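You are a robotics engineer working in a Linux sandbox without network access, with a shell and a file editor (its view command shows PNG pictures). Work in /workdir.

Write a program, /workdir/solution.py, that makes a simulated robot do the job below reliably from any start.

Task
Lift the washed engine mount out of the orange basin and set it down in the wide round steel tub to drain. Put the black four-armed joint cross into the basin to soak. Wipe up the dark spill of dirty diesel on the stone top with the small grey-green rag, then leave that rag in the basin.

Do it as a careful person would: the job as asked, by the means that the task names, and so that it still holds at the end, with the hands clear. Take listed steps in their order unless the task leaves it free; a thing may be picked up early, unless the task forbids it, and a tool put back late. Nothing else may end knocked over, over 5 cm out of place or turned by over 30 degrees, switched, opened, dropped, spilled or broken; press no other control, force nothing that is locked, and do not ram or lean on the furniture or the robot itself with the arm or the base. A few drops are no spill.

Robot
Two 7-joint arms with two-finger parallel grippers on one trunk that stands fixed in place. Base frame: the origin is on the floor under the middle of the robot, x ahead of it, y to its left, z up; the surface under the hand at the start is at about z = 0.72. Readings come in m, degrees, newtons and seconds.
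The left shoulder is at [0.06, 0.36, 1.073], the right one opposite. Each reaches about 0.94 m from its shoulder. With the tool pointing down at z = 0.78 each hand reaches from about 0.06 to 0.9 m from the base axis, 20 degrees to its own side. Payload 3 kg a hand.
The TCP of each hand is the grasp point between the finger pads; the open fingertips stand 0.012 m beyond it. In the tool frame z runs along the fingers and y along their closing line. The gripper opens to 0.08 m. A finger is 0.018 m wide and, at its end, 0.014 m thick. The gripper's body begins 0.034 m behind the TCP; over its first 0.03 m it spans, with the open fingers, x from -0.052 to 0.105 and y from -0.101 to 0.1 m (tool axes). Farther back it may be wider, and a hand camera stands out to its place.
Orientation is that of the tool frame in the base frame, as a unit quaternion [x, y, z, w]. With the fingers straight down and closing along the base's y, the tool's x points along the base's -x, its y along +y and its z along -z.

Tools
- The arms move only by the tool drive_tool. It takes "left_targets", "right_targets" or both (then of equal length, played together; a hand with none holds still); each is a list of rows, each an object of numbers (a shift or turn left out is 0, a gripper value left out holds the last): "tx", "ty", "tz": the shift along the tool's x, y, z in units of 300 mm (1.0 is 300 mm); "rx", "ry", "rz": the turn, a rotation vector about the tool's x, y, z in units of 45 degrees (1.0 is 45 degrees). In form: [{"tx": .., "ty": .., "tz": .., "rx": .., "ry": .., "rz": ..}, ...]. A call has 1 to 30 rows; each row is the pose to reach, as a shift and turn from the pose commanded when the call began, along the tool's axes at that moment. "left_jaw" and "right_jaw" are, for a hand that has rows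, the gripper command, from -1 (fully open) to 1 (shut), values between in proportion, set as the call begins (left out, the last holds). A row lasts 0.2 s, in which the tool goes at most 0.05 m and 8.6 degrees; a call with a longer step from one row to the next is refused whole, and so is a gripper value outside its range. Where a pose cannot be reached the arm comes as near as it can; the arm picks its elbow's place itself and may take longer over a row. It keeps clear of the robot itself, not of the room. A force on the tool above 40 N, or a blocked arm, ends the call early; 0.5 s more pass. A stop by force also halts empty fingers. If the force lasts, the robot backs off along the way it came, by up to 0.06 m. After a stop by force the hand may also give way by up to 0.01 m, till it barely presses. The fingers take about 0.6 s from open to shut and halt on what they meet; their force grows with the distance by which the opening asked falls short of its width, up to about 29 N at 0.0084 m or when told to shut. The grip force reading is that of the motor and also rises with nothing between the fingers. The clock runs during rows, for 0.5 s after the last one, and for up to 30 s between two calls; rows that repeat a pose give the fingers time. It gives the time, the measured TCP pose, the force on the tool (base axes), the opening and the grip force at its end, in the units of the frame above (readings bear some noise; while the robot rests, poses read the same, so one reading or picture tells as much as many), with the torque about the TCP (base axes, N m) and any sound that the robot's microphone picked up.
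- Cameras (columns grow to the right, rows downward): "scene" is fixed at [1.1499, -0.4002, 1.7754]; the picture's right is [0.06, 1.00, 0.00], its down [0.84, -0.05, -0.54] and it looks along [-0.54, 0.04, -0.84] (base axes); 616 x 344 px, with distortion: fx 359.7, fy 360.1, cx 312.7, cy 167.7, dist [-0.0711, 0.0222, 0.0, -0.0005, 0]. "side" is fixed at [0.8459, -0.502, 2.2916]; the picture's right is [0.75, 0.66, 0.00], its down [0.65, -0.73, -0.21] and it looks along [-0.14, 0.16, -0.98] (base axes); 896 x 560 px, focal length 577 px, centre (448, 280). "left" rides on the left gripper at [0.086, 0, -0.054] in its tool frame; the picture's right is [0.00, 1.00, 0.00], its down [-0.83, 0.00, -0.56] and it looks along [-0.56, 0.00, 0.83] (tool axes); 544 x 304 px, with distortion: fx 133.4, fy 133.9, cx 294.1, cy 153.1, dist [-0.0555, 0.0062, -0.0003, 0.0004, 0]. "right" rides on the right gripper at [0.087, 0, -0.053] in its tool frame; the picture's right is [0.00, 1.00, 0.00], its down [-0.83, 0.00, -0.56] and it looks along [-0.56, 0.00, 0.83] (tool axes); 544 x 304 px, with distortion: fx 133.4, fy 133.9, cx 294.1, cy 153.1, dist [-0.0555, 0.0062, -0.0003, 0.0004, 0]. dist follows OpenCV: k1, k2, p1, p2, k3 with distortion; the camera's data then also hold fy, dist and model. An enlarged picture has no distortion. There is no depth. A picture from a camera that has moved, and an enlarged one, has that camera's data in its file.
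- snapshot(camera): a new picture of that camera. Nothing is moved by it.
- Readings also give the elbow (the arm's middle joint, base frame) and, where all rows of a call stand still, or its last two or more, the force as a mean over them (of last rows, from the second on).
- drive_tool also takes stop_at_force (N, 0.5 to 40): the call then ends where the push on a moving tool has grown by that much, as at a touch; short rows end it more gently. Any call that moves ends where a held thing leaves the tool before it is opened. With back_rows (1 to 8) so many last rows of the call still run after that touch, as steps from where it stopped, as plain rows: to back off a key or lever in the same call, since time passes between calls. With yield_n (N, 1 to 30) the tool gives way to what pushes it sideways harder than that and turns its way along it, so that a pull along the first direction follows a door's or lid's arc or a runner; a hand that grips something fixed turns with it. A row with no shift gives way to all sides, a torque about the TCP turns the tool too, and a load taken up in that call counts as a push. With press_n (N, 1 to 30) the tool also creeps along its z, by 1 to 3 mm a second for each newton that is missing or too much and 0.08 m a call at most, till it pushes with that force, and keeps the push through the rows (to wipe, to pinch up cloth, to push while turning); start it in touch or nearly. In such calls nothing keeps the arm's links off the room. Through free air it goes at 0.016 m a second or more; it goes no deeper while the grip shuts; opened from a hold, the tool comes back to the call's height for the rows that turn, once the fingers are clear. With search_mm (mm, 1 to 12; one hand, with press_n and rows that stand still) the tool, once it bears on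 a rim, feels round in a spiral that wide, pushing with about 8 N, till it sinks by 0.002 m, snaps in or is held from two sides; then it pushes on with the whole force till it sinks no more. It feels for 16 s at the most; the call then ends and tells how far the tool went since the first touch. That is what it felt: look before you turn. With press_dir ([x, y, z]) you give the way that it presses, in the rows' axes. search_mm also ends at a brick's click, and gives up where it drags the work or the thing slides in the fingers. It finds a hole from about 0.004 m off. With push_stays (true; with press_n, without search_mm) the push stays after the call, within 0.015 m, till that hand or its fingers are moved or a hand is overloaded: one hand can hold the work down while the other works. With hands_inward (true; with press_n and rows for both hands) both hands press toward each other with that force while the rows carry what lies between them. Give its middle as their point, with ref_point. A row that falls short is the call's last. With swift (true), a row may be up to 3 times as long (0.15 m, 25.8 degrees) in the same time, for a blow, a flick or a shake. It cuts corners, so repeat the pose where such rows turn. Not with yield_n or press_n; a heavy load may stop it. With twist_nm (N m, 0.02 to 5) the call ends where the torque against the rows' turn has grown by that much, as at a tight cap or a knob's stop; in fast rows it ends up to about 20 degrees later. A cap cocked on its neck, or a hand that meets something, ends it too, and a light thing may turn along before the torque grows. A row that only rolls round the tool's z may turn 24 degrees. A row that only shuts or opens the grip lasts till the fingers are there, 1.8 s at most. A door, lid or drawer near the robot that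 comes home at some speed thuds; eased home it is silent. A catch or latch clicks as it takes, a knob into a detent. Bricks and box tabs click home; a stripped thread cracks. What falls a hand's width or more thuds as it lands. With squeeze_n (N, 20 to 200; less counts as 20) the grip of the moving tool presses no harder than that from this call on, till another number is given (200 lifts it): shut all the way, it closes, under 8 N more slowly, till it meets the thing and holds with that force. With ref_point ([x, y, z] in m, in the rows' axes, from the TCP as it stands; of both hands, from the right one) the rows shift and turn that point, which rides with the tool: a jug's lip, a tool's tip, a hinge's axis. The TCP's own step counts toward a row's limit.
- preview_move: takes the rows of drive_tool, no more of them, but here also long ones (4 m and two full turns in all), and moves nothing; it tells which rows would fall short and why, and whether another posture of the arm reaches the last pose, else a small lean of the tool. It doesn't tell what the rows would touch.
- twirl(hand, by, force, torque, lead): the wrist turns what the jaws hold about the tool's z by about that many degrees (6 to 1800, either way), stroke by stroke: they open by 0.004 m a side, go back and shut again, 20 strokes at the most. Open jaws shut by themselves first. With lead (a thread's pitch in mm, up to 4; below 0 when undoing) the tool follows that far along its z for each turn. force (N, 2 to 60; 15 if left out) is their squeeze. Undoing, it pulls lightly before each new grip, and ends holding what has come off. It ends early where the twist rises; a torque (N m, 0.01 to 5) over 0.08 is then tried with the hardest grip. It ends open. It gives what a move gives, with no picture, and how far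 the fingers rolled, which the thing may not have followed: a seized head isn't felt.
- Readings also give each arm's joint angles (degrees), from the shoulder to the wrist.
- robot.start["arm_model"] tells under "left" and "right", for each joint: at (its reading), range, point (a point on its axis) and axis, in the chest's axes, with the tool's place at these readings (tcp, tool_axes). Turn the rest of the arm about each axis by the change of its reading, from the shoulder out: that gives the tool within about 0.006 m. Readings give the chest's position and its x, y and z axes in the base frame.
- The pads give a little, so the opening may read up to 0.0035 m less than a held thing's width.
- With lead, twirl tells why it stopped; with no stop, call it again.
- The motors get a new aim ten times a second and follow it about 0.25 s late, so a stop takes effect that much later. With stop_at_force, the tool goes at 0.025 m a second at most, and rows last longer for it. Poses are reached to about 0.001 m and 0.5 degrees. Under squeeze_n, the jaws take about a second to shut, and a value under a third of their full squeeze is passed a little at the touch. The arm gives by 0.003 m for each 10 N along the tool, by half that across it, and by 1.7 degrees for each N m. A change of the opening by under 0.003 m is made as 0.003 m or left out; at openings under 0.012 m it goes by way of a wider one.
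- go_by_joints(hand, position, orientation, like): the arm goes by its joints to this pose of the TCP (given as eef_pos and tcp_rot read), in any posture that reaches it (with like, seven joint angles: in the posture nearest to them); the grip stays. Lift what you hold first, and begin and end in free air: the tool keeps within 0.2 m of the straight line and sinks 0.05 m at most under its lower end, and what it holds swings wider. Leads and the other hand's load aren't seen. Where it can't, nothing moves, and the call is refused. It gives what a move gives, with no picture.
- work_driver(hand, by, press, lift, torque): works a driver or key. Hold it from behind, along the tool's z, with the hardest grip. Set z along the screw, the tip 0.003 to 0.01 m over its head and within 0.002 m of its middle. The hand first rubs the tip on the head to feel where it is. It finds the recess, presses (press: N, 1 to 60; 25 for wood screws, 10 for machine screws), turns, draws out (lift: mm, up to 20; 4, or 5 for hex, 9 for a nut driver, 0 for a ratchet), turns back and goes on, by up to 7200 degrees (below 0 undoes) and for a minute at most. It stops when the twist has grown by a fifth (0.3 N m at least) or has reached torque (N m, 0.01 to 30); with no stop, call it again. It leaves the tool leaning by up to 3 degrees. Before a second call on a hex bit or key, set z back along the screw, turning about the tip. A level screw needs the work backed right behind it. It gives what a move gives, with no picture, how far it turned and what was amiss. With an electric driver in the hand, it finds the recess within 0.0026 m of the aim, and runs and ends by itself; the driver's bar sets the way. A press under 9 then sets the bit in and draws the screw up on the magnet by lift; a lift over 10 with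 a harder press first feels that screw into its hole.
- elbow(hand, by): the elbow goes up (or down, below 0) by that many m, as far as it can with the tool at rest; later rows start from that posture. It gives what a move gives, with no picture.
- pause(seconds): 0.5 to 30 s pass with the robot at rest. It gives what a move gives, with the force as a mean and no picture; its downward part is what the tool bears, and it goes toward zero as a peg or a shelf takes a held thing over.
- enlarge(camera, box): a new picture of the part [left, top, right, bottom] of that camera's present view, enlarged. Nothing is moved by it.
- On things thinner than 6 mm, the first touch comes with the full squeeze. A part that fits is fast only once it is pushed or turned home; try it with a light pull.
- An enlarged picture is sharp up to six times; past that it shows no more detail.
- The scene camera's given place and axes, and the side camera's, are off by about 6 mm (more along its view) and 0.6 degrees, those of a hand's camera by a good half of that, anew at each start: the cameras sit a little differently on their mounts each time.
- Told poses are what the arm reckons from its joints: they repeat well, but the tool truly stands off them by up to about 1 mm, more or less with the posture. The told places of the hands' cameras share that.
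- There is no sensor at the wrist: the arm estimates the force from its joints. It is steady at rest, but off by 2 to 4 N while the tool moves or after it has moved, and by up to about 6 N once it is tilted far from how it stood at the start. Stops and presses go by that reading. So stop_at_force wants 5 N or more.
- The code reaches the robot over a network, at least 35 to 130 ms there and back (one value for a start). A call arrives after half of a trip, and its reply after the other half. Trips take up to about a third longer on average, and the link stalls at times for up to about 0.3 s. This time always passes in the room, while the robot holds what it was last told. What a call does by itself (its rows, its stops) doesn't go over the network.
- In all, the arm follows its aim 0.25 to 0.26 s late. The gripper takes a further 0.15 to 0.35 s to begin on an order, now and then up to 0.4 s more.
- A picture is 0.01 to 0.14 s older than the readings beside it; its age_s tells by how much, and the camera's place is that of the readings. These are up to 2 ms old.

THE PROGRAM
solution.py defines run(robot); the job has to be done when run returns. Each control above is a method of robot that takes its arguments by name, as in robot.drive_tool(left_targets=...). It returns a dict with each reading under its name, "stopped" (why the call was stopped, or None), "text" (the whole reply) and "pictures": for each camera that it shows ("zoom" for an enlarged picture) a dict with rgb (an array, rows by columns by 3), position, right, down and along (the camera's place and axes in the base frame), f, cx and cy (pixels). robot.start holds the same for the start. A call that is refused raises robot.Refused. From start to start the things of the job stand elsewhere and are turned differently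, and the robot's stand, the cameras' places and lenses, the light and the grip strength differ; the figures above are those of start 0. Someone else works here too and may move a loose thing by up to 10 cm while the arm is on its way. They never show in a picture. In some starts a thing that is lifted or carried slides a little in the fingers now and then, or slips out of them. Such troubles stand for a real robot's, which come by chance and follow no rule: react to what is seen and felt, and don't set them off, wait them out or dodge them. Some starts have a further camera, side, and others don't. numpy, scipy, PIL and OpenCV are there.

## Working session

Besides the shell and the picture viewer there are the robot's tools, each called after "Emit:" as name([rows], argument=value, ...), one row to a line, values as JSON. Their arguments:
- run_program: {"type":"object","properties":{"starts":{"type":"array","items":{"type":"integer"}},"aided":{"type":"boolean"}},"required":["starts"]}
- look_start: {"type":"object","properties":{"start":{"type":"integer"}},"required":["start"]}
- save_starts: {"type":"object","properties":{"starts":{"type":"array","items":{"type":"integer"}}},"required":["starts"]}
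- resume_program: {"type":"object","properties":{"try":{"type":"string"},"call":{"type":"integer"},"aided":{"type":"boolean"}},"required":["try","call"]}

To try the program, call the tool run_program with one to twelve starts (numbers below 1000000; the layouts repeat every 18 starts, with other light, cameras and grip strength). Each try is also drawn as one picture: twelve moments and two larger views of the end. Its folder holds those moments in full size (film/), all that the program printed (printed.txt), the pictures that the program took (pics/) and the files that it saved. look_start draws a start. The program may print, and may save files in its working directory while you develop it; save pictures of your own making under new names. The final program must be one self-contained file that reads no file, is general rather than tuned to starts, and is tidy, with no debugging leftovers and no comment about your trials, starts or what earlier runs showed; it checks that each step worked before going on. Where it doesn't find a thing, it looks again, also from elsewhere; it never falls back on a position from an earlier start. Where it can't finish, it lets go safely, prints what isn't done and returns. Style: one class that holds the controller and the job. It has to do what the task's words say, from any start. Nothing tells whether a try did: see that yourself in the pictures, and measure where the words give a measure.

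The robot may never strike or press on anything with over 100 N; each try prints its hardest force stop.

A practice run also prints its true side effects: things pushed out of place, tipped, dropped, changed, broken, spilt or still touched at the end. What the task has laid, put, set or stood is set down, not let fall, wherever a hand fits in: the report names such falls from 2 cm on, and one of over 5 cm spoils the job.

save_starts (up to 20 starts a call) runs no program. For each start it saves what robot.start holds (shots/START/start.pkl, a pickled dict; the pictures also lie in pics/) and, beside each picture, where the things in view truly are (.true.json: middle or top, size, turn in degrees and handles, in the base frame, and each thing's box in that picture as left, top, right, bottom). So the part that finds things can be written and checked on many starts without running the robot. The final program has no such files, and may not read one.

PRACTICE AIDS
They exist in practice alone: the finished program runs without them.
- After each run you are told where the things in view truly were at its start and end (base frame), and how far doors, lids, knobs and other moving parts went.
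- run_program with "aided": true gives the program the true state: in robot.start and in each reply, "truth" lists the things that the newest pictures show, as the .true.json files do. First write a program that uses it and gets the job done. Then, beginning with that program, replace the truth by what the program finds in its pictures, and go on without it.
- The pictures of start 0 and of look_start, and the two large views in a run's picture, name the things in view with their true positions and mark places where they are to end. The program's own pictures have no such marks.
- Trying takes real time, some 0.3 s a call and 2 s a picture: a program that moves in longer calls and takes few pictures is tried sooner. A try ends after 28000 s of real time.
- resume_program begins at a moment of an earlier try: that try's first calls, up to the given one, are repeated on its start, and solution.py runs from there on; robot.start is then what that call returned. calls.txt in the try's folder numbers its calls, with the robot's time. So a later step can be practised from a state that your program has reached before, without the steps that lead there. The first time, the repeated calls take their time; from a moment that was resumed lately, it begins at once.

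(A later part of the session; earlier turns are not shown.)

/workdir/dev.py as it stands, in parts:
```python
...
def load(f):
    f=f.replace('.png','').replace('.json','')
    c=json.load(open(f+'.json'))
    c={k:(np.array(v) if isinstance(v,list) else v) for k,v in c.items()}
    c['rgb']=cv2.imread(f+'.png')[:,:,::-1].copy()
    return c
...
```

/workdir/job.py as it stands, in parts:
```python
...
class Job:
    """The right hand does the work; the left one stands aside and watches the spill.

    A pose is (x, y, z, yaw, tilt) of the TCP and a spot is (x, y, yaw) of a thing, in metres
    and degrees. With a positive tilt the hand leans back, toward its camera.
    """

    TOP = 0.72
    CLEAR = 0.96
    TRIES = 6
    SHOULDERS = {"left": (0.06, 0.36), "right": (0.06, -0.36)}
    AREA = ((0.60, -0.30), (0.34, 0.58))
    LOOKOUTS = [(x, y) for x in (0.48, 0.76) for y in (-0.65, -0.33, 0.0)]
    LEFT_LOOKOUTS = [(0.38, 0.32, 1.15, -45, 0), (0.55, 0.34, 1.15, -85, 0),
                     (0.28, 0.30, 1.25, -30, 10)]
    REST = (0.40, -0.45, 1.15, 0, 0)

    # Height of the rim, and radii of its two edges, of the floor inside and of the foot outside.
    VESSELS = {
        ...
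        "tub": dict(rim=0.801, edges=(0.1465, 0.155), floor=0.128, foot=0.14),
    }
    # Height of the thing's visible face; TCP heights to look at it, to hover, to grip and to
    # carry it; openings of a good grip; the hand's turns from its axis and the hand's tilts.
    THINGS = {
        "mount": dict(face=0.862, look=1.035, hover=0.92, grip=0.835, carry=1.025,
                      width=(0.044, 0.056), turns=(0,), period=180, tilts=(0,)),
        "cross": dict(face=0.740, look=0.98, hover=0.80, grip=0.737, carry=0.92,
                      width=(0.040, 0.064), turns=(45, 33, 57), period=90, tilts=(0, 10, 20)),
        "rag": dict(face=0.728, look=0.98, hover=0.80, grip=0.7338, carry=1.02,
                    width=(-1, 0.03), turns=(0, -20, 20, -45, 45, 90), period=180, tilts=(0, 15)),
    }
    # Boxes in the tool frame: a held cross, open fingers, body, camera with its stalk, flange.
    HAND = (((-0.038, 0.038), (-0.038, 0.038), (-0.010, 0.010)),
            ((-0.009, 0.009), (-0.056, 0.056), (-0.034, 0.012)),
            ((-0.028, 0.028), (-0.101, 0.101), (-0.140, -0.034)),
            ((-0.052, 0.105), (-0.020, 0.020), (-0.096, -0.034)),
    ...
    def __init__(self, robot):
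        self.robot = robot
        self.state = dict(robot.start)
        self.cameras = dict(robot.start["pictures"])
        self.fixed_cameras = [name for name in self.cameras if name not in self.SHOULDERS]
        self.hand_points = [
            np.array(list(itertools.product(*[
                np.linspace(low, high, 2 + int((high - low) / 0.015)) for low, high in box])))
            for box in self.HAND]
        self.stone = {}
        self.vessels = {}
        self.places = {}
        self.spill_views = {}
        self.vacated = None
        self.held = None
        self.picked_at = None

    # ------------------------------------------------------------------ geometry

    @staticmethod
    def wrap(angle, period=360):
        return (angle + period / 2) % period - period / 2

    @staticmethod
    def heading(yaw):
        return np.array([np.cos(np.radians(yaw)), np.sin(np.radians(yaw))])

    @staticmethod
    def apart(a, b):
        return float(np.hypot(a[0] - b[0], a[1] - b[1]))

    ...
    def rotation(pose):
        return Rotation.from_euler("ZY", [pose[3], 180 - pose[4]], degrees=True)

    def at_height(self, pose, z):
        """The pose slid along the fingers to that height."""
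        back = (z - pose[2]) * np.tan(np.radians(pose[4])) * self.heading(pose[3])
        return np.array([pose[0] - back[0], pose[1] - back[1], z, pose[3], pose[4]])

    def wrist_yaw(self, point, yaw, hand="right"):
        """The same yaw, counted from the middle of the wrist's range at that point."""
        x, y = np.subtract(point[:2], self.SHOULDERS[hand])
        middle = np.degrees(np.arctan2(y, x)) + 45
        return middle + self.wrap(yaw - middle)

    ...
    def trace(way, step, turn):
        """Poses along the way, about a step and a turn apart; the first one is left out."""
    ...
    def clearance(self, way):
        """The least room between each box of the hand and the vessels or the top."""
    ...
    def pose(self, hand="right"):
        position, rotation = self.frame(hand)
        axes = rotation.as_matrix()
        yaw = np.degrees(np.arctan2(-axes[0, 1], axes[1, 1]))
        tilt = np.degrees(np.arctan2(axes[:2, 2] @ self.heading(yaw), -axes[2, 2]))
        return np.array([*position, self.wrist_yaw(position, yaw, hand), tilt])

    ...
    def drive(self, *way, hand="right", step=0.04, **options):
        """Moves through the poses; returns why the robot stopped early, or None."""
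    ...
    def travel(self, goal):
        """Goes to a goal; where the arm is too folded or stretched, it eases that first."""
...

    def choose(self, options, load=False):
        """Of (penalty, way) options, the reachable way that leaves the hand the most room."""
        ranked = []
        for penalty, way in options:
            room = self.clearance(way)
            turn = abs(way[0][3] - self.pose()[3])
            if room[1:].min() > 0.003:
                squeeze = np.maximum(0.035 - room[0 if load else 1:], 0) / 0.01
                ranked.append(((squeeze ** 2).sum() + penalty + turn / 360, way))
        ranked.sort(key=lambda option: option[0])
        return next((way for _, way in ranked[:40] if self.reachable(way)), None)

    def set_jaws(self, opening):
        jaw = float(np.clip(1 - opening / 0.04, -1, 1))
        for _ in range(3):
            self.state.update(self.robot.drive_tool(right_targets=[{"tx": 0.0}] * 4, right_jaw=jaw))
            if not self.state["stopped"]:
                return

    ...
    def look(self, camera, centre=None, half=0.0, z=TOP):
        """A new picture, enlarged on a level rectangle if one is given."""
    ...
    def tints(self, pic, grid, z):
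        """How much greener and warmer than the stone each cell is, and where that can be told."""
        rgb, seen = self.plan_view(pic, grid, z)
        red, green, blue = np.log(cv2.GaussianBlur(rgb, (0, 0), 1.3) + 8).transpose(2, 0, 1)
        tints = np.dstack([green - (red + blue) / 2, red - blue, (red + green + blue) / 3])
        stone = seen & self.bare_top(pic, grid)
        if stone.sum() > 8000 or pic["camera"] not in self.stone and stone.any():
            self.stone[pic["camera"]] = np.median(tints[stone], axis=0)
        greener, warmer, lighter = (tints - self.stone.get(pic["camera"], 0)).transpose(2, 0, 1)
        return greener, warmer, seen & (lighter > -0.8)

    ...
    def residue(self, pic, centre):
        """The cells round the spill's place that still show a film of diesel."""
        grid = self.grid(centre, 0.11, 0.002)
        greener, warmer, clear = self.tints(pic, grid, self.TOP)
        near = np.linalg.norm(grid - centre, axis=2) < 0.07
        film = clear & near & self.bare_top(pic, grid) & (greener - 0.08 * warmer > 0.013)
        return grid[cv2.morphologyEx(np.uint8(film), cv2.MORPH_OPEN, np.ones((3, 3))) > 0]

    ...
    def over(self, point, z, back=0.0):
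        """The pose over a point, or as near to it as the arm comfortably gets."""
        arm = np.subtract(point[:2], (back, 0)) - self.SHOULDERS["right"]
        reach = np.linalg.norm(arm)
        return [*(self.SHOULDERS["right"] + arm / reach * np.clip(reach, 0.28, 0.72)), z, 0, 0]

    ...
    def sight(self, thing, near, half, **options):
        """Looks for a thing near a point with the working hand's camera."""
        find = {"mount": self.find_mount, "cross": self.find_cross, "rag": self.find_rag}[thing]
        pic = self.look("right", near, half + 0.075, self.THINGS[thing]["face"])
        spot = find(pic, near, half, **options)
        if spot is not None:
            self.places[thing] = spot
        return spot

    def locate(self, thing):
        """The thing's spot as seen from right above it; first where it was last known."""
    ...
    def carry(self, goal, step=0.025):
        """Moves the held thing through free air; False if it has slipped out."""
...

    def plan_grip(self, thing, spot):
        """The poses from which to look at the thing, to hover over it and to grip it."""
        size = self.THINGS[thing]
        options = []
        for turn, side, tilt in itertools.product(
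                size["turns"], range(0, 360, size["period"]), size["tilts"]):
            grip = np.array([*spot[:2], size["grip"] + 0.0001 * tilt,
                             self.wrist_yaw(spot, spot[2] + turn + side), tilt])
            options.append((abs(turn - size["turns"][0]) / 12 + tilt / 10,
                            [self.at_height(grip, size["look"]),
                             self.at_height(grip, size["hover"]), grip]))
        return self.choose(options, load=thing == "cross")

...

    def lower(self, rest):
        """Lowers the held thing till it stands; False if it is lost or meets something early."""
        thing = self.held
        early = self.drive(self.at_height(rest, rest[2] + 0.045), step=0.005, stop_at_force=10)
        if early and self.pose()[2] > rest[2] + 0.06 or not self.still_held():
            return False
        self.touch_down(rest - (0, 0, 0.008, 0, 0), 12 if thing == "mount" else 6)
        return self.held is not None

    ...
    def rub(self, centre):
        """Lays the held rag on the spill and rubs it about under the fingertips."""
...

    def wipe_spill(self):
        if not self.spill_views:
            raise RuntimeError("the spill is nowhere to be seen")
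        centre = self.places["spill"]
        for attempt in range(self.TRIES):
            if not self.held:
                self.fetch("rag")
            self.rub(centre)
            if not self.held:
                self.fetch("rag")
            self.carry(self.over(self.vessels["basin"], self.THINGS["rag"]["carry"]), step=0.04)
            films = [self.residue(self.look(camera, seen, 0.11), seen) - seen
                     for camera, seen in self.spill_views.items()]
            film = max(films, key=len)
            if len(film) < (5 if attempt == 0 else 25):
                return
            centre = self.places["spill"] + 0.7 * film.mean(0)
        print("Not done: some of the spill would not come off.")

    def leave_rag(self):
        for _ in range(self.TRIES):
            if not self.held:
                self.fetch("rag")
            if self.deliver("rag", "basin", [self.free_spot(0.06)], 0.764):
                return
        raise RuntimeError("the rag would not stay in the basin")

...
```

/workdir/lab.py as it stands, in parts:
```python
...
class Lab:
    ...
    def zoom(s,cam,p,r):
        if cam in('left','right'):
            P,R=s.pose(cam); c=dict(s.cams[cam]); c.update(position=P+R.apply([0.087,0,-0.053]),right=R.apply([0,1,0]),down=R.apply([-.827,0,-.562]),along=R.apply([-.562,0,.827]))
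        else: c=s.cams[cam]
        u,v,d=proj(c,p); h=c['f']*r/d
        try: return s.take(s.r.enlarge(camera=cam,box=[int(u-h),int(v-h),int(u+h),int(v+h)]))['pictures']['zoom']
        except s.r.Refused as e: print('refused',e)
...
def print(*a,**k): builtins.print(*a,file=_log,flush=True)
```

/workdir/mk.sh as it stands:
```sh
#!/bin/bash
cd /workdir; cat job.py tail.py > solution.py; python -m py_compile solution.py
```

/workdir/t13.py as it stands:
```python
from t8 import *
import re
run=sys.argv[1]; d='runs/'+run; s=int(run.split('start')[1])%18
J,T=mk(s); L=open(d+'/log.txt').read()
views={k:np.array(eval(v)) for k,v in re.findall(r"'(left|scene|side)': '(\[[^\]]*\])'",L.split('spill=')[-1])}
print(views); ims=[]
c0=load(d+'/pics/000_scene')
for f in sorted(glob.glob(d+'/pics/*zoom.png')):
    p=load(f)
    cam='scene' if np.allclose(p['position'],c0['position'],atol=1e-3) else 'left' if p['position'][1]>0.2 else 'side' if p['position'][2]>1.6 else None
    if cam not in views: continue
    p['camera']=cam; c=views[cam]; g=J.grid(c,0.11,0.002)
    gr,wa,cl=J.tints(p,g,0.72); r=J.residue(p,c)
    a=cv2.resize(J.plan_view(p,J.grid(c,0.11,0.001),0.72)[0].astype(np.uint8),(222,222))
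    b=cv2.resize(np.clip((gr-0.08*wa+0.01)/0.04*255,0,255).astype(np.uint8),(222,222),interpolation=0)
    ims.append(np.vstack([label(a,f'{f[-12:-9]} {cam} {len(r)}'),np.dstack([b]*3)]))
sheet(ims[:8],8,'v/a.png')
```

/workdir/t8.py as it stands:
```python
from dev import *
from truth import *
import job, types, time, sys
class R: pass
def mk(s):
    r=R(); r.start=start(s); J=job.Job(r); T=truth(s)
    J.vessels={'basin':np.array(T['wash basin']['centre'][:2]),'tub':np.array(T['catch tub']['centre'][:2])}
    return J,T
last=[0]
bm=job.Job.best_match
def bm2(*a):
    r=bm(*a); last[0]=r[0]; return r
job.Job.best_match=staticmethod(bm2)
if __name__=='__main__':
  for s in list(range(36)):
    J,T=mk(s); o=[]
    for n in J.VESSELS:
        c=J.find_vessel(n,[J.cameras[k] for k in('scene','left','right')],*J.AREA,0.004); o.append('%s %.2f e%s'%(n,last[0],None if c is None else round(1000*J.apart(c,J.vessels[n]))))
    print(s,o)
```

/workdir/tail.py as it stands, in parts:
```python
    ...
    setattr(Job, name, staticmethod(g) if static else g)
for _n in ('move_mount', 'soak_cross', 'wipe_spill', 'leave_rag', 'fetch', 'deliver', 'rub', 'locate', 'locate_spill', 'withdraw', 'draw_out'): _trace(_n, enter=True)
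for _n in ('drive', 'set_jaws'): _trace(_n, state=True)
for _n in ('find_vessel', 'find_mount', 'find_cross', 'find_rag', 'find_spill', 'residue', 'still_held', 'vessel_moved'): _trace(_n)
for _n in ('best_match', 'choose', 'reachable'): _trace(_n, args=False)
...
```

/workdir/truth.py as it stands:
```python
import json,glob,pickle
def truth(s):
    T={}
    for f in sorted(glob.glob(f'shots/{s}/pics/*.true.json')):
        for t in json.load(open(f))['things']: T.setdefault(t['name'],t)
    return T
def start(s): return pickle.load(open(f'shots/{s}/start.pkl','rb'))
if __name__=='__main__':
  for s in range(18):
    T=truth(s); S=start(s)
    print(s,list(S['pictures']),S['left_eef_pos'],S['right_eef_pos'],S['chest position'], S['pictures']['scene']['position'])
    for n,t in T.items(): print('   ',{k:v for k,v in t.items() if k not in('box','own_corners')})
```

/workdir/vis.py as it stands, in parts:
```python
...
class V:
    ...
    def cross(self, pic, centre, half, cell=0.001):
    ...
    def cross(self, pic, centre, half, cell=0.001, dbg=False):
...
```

View /workdir/v/a.png

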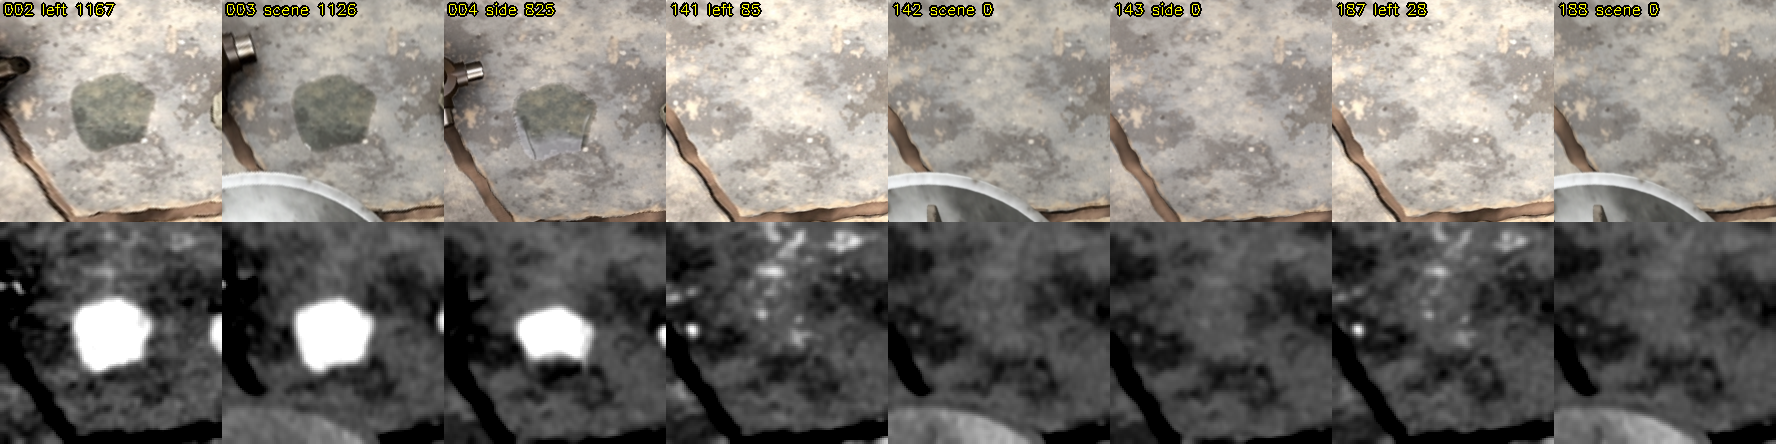

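```bash
cd /workdir && python - <<'EOF'
s=open('job.py').read()
def rep(a,b,n=1):
    global s
    assert s.count(a)==n,(a,s.count(a)); s=s.replace(a,b)
rep('''        red, green, blue = np.log(cv2.GaussianBlur(rgb, (0, 0), 1.3) + 8).transpose(2, 0, 1)
''','''        seen &= cv2.blur(np.float32(rgb.max(2) > 247), (5, 5)) < 0.1
        red, green, blue = np.log(cv2.GaussianBlur(rgb, (0, 0), 1.3) + 8).transpose(2, 0, 1)
''')
rep("    TRIES = 6\n","    TRIES = 8\n")
rep("        self.places = {}\n","        self.places = {}\n        self.first_seen = {}\n")
rep('''        if spot is not None:
            self.places[thing] = spot
        return spot''','''        if spot is not None:
            self.places[thing] = spot
            self.first_seen.setdefault(thing, spot)
        return spot''')
rep("def choose(self, options, load=False):","def choose(self, options, least=0.003, load=False):")
rep("if room[1:].min() > 0.003:","if room[1:].min() > least:")
a=s.index("    def plan_grip("); b=s.index("    def lower(")
s=s[:a]+'''    def approach(self, thing, point, yaw, tilt):
        """The poses from which to look at the thing, to hover over it and to grip it."""
        size = self.THINGS[thing]
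        grip = np.array([*point[:2], size["grip"] + 0.0001 * tilt, self.wrist_yaw(point, yaw), tilt])
        return [self.at_height(grip, size["look"]), self.at_height(grip, size["hover"]), grip]

    def slides(self, spot):
        """Ways to take the cross by a pin and slide it off the vessels, but not to the edge."""
        def room(shift):
            return min(self.apart(spot + shift[:3], centre) - self.VESSELS[name]["edges"][1]
                       for name, centre in self.vessels.items())

        nearest = min(self.first_seen["cross"][0] - spot[0], -0.02)
        shifts = [np.array([*(0.06 * self.heading(yaw)), 0, 0, 0]) for yaw in range(0, 360, 20)]
        shifts = sorted((shift for shift in shifts if shift[0] > nearest), key=room, reverse=True)
        for (rank, shift), side, turn, tilt in itertools.product(
                enumerate(shifts[:3]), spot[2] + np.arange(0, 360, 90), (0, 20, -20, 180),
                self.THINGS["cross"]["tilts"]):
            way = self.approach("cross", spot[:2] - 0.038 * self.heading(side), side + turn, tilt)
            way += [way[2] + shift, self.at_height(way[2] + shift, self.CLEAR)]
            yield rank + abs(self.wrap(turn, 180)) / 20 + tilt / 10, way

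    def plan_grip(self, thing, spot):
        """An approach with room to spare; else one that slides the cross out, or a tight one."""
        size = self.THINGS[thing]
        options = [(abs(turn - size["turns"][0]) / 12 + tilt / 10,
                    self.approach(thing, spot, spot[2] + turn + side, tilt))
                   for turn, side, tilt in itertools.product(
                       size["turns"], range(0, 360, size["period"]), size["tilts"])]
        way = self.choose(options, least=0.01, load=thing == "cross")
        if way is None and thing == "cross":
            way = self.choose(self.slides(spot))
        way = way or self.choose(options)
        if way is None:
            raise RuntimeError(f"the hand has no room to grip the {thing}")
        return way

    def close_on(self, thing, grip):
        """Sinks round the thing and shuts the fingers; False if they meet something early."""
        if not self.drive(grip + (0, 0, 0.005, 0, 0), step=0.003, stop_at_force=8):
            self.drive(grip, step=0.0015, stop_at_force=6)
        if self.pose()[2] > grip[2] + (0.02 if thing == "rag" else 0.005):
            return False
        self.set_jaws(0)
        return True

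    def fetch(self, thing):
        """Finds a thing, grips it and lifts it, as often as it is moved or slips out."""
        size = self.THINGS[thing]
        doubted = None
        for _ in range(self.TRIES):
            self.set_jaws(0.08)
            spot = self.locate(thing)
            self.travel(self.plan_grip(thing, spot)[0])
            spot = self.sight(thing, spot, 0.03)
            if spot is None:
                continue
            look, hover, grip, *slide = self.plan_grip(thing, spot)
            self.travel(look)
            if self.drive(hover, step=0.03):
                continue
            if doubted is None or self.apart(spot, doubted) > 0.01:
                near = self.sight(thing, spot, 0.03, lenient=True)
                if near is None or self.apart(near, spot) > 0.012:
                    doubted = spot
                    continue
            if not self.close_on(thing, grip):
                continue
            if slide:
                self.drive(slide[0], step=0.005, stop_at_force=20)
                self.places[thing] = spot[:2] + self.pose()[:2] - grip[:2]
            elif size["width"][0] < self.state["right_opening"] < size["width"][1]:
                self.held, self.picked_at = thing, grip
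                if self.carry(self.at_height(grip, size["carry"]), step=0.02):
                    return spot
        raise RuntimeError(f"the {thing} could not be picked up")

'''+s[b:]
open('job.py','w').write(s)
EOF
sed -i "s/, 'draw_out')/)/" tail.py
python t13.py 020_start101 >/dev/null; python - <<'EOF'
import os; os.chdir('/workdir')
import sys; sys.path.insert(0,'.')
from t8 import *
import re
for d in sorted(glob.glob('runs/020_*')+glob.glob('runs/016_start2')):
    J,T=mk(int(d.split('start')[1])%18); L=open(d+'/log.txt').read()
    views={k:np.array(eval(v)) for k,v in re.findall(r"'(left|scene|side)': '(\[[^\]]*\])'",L.split('spill=')[-1])}
    c0=load(d+'/pics/000_scene'); o=[]
    for f in sorted(glob.glob(d+'/pics/*zoom.png')):
        p=load(f)
        cam='scene' if np.allclose(p['position'],c0['position'],atol=1e-3) else 'left' if p['position'][1]>0.2 else 'side' if p['position'][2]>1.6 else None
        if cam not in views: continue
        p['camera']=cam; o.append('%s%d'%(cam[:2],len(J.residue(p,views[cam]))))
    print(d[5:],*o)
EOF
cat > t12.py <<'EOF'
from t8 import *
from multiprocessing import Pool
def one(s):
    J,T=mk(s); c=np.array(T['universal joint cross']['centre'][:2]); J.first_seen['cross']=c
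    def reach(way):
        for p in J.trace(way,0.03,10):
            w=p[:3]-J.rotation(p).apply([0,0,0.207])
            if np.linalg.norm(w-(0.06,-0.36,1.073))<0.255: return False
        return True
    J.reachable=reach
    rng=np.random.default_rng(s); bad=[];n=0;dr=[];xs=[1];tight=0
    for k in range(50):
        a=rng.uniform(0,360); p=c+rng.uniform(0.05,0.11)*J.heading(a)
        db,dt=J.apart(p,J.vessels['basin']),J.apart(p,J.vessels['tub'])
        if db<0.2 or dt<0.195 or p[0]<0.28: continue
        n+=1
        if db>0.34 and dt>0.28 and p[0]>0.33: continue
        sp=np.array([*p,rng.uniform(0,90)])
        for i in range(5):
            try: w=J.plan_grip('cross',sp)
            except RuntimeError: bad.append((round(db,3),round(dt,3),i)); break
            if len(w)==3: tight+=J.clearance(w)[1:].min()<0.01; break
            sp=sp+(w[3]-w[2])[:3]; xs.append(sp[0])
        if i: dr.append(i)
    return '%d n %d draws %s tight %d xmin %.3f (%.3f) bad %s'%(s,n,''.join(map(str,dr)),tight,min(xs),c[0],bad)
for l in Pool(4).map(one,range(18)): print(l)
EOF
time python t12.py
```

```text
016_start2 le1132 le61 le0
020_start100 le1066 sc1066 si894 le0 sc239 si0 si0
020_start101 le1155 sc1126 si825 le0 sc0 si0 le0 sc0 si0 le0 sc0 si0 si0
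020_start102 le1063 sc980 si1000 si1013
020_start103 le1041 sc1096 le0 sc0
020_start104 le1045 sc1045 si925 le0 sc0 si0 si0
020_start105 le1042 sc1047 si1003 le0 sc0 si0 si0
020_start106 le1027 sc1103 si932 le0 sc0 si0 si0
020_start107 le1083 sc1100 si1005 le0 sc0 si0 si0
020_start108 le1141 sc1150 si460 le0 sc0 si0 si0
020_start109 le1090 sc1067 si992 le0 sc0 si0 si0
020_start110 le1124 sc940 si484 le0 sc0 si0 si0
020_start111 le1106 si1023 le0 si0 si0
0 n 41 draws  tight 0 xmin 1.000 (0.352) bad []
1 n 50 draws 1 tight 0 xmin 0.456 (0.428) bad []
2 n 37 draws 11 tight 0 xmin 0.458 (0.451) bad [(0.289, 0.199, 0), (0.273, 0.207, 0), (0.275, 0.212, 0)]
3 n 50 draws  tight 0 xmin 1.000 (0.388) bad []
4 n 50 draws  tight 0 xmin 1.000 (0.396) bad []
5 n 35 draws 211111111 tight 0 xmin 0.282 (0.340) bad [(0.291, 0.534, 0), (0.255, 0.504, 0), (0.299, 0.537, 0), (0.261, 0.498, 0)]
6 n 50 draws 111 tight 0 xmin 0.403 (0.390) bad []
7 n 27 draws  tight 0 xmin 1.000 (0.301) bad []
8 n 44 draws  tight 0 xmin 1.000 (0.354) bad []
9 n 50 draws 11 tight 0 xmin 0.466 (0.426) bad []
10 n 42 draws 1112111111 tight 0 xmin 0.326 (0.340) bad [(0.205, 0.411, 0), (0.211, 0.416, 0), (0.226, 0.372, 0)]
11 n 47 draws  tight 0 xmin 1.000 (0.364) bad []
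12 n 49 draws 111111 tight 0 xmin 0.440 (0.455) bad []
13 n 44 draws 21111 tight 0 xmin 0.486 (0.485) bad [(0.288, 0.202, 0), (0.303, 0.215, 0)]
14 n 44 draws 121111111111111 tight 0 xmin 0.278 (0.340) bad [(0.233, 0.418, 0), (0.207, 0.366, 0), (0.239, 0.467, 0), (0.263, 0.443, 0), (0.285, 0.502, 0), (0.236, 0.392, 0), (0.264, 0.48, 0), (0.312, 0.488, 0)]
15 n 36 draws  tight 0 xmin 1.000 (0.328) bad []
16 n 46 draws 1 tight 0 xmin 0.402 (0.358) bad []
17 n 42 draws  tight 0 xmin 1.000 (0.341) bad []
real	1m17.677s
user	2m13.678s
sys	0m7.256s
```

```bash
cd /workdir && python - <<'EOF'
s=open('job.py').read()
def rep(a,b,n=1):
    global s
    assert s.count(a)==n,(a,s.count(a)); s=s.replace(a,b)
rep("tilts=(0, 10, 20)),","tilts=(0, -6, 10, 20)),")
rep('''        grip = np.array([*point[:2], size["grip"] + 0.0001 * tilt, self.wrist_yaw(point, yaw), tilt])''',
'''        z = size["grip"] + 0.0001 * abs(tilt)
        grip = np.array([*point[:2], z, self.wrist_yaw(point, yaw), tilt])''')
rep("/ 20 + tilt / 10, way","/ 20 + abs(tilt) / 10, way")
rep("/ 12 + tilt / 10,","/ 12 + abs(tilt) / 10,")
open('job.py','w').write(s)
EOF
sed -i "s/bad.append((round(db,3),round(dt,3),i))/bad.append((round(db,3),round(dt,3),*map(float,p.round(2)),round(sp[2]),i))/; s/map(one,range(18))/map(one,[2,5,10,13,14])/" t12.py; python t12.py; python t13.py 020_start100; grep residue runs/020_start100/log.txt
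```

```text
2 n 37 draws 11 tight 0 xmin 0.458 (0.451) bad [(0.289, 0.199, 0.54, -0.36, 1, 0), (0.273, 0.207, 0.54, -0.37, 5, 0), (0.275, 0.212, 0.53, -0.37, 71, 0)]
5 n 35 draws 21111111111 tight 1 xmin 0.282 (0.340) bad []
10 n 42 draws 1112111111 tight 0 xmin 0.326 (0.340) bad [(0.205, 0.411, 0.39, -0.56, 13, 0), (0.211, 0.416, 0.38, -0.56, 38, 0), (0.226, 0.372, 0.4, -0.52, 65, 0)]
13 n 44 draws 21111 tight 0 xmin 0.486 (0.485) bad [(0.288, 0.202, 0.58, -0.33, 26, 0), (0.303, 0.215, 0.56, -0.31, 17, 0)]
14 n 44 draws 1211111111111111 tight 0 xmin 0.302 (0.340) bad [(0.233, 0.418, 0.37, -0.39, 63, 0), (0.207, 0.366, 0.43, -0.37, 88, 0), (0.239, 0.467, 0.35, -0.44, 31, 0), (0.285, 0.502, 0.3, -0.43, 76, 0), (0.236, 0.392, 0.39, -0.37, 72, 0)]
{'left': array([ 0.404, -0.118]), 'scene': array([ 0.4  , -0.108]), 'side': array([ 0.399, -0.12 ])}
  residue <pic left> [0.404,-0.118]  -> []
  residue <pic scene> [0.4,-0.108]  -> []
  residue <pic side> [0.399,-0.12]  -> []
```

View /workdir/v/a.png

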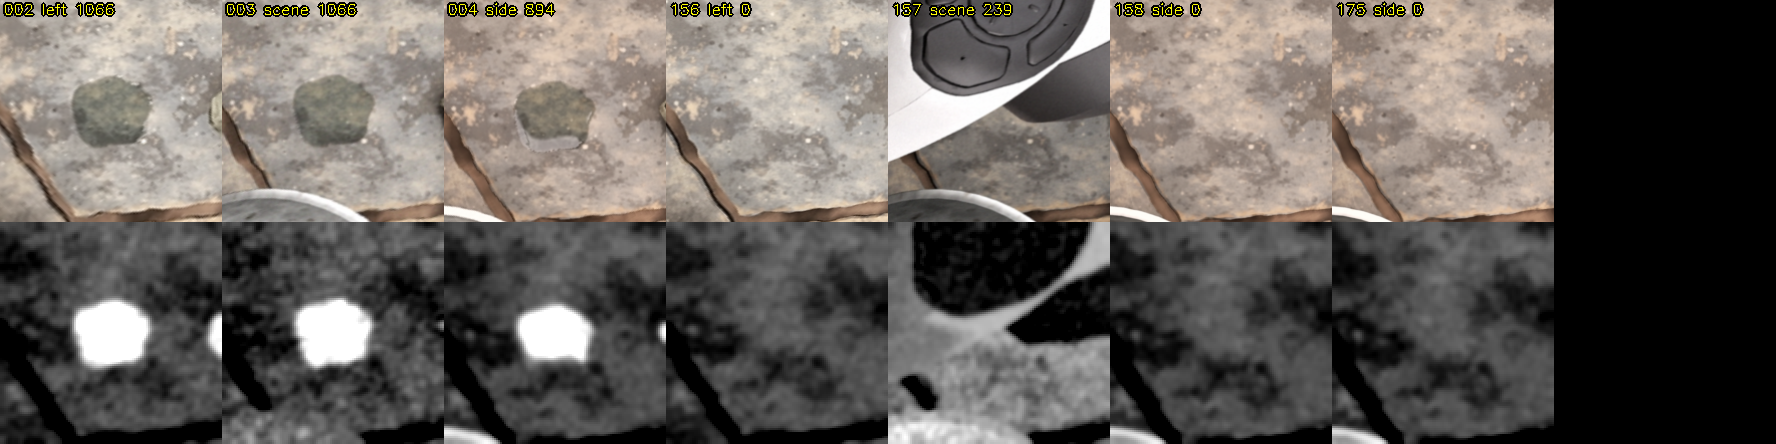

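```bash
cd /workdir && python - <<'EOF'
s=open('job.py').read()
def rep(a,b,n=1):
    global s
    assert s.count(a)==n,(a,s.count(a)); s=s.replace(a,b)
rep('''                enumerate(shifts[:3]), spot[2] + np.arange(0, 360, 90), (0, 20, -20, 180),
                self.THINGS["cross"]["tilts"]):''','''                enumerate(shifts), spot[2] + np.arange(0, 360, 90), (0, 20, -20, 180),
                self.THINGS["cross"]["tilts"]):''')
rep('''key=room, reverse=True)
''','''key=room, reverse=True)
        shifts = [*shifts[:3], shifts[0] / 2, shifts[4]]
''')
rep('''    @staticmethod
    def edge_field(''','''    def unobstructed(self, pic, point):
        """Whether the working arm stands clear of the camera's view of a point on the top."""
        tcp = self.pose()[:3]
        arm = self.trace([tcp, tcp + (0, 0, 0.25), self.state["right_elbow"]], 0.03, 1)
        ray = np.array([*point, self.TOP]) - pic["position"]
        gaps = np.linalg.norm(np.cross(np.array(arm) - pic["position"], ray), axis=1)
        return gaps.min() > 0.15 * np.linalg.norm(ray)

    @staticmethod
    def edge_field(''')
a=s.index("    def wipe_spill("); b=s.index("    def leave_rag(")
s=s[:a]+'''    def spill_left(self):
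        """Holds the rag aside and gives the cells of film that are left, from the spill's middle."""
        if not self.held:
            self.fetch("rag")
        for aside in (self.vessels["basin"], self.REST):
            goal = self.over(aside, self.THINGS["rag"]["carry"])
            if not self.held or not self.carry(goal, step=0.04):
                self.travel(goal)
            pics = [(self.look(camera, seen, 0.11), seen) for camera, seen in self.spill_views.items()]
            films = [self.residue(pic, seen) - seen for pic, seen in pics
                     if self.unobstructed(pic, seen)]
            if films:
                return max(films, key=len)
        raise RuntimeError("the spill's place is hidden from the cameras")

    def wipe_spill(self):
        if not self.spill_views:
            raise RuntimeError("the spill is nowhere to be seen")
        centre = self.places["spill"]
        for attempt in range(self.TRIES // 2):
            if not self.held:
                self.fetch("rag")
            self.rub(centre)
            film = self.spill_left()
            if len(film) < (5 if attempt == 0 else 25):
                return
            centre = self.places["spill"] + 0.7 * film.mean(0)
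        print("Not done: some of the spill would not come off.")

'''+s[b:]
open('job.py','w').write(s)
EOF
sed -i "s/'still_held', 'vessel_moved')/'still_held', 'vessel_moved', 'unobstructed')/" tail.py
python t12.py; ./mk.sh
```

```text
2 n 37 draws 11 tight 0 xmin 0.458 (0.451) bad [(0.289, 0.199, 0.54, -0.36, 1, 0), (0.273, 0.207, 0.54, -0.37, 5, 0), (0.275, 0.212, 0.53, -0.37, 71, 0)]
5 n 35 draws 2111111111 tight 1 xmin 0.323 (0.340) bad [(0.309, 0.514, 0.29, -0.33, 72, 0)]
10 n 42 draws 1112111111 tight 0 xmin 0.326 (0.340) bad [(0.205, 0.411, 0.39, -0.56, 13, 0), (0.211, 0.416, 0.38, -0.56, 38, 0), (0.226, 0.372, 0.4, -0.52, 65, 0)]
13 n 44 draws 21111 tight 0 xmin 0.486 (0.485) bad [(0.288, 0.202, 0.58, -0.33, 26, 0), (0.303, 0.215, 0.56, -0.31, 17, 0)]
14 n 44 draws 121111111111111 tight 1 xmin 0.323 (0.340) bad [(0.233, 0.418, 0.37, -0.39, 63, 0), (0.207, 0.366, 0.43, -0.37, 88, 0), (0.239, 0.467, 0.35, -0.44, 31, 0), (0.285, 0.502, 0.3, -0.43, 76, 0), (0.236, 0.392, 0.39, -0.37, 72, 0)]
```

```bash
cd /workdir && python - <<'EOF'
s=open('job.py').read()
s=s.replace("        shifts = [*shifts[:3], shifts[0] / 2, shifts[4]]\n","").replace("enumerate(shifts), spot[2]","enumerate(shifts[:3]), spot[2]")
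open('job.py','w').write(s)
EOF
./mk.sh
```

```text
(no output)
```

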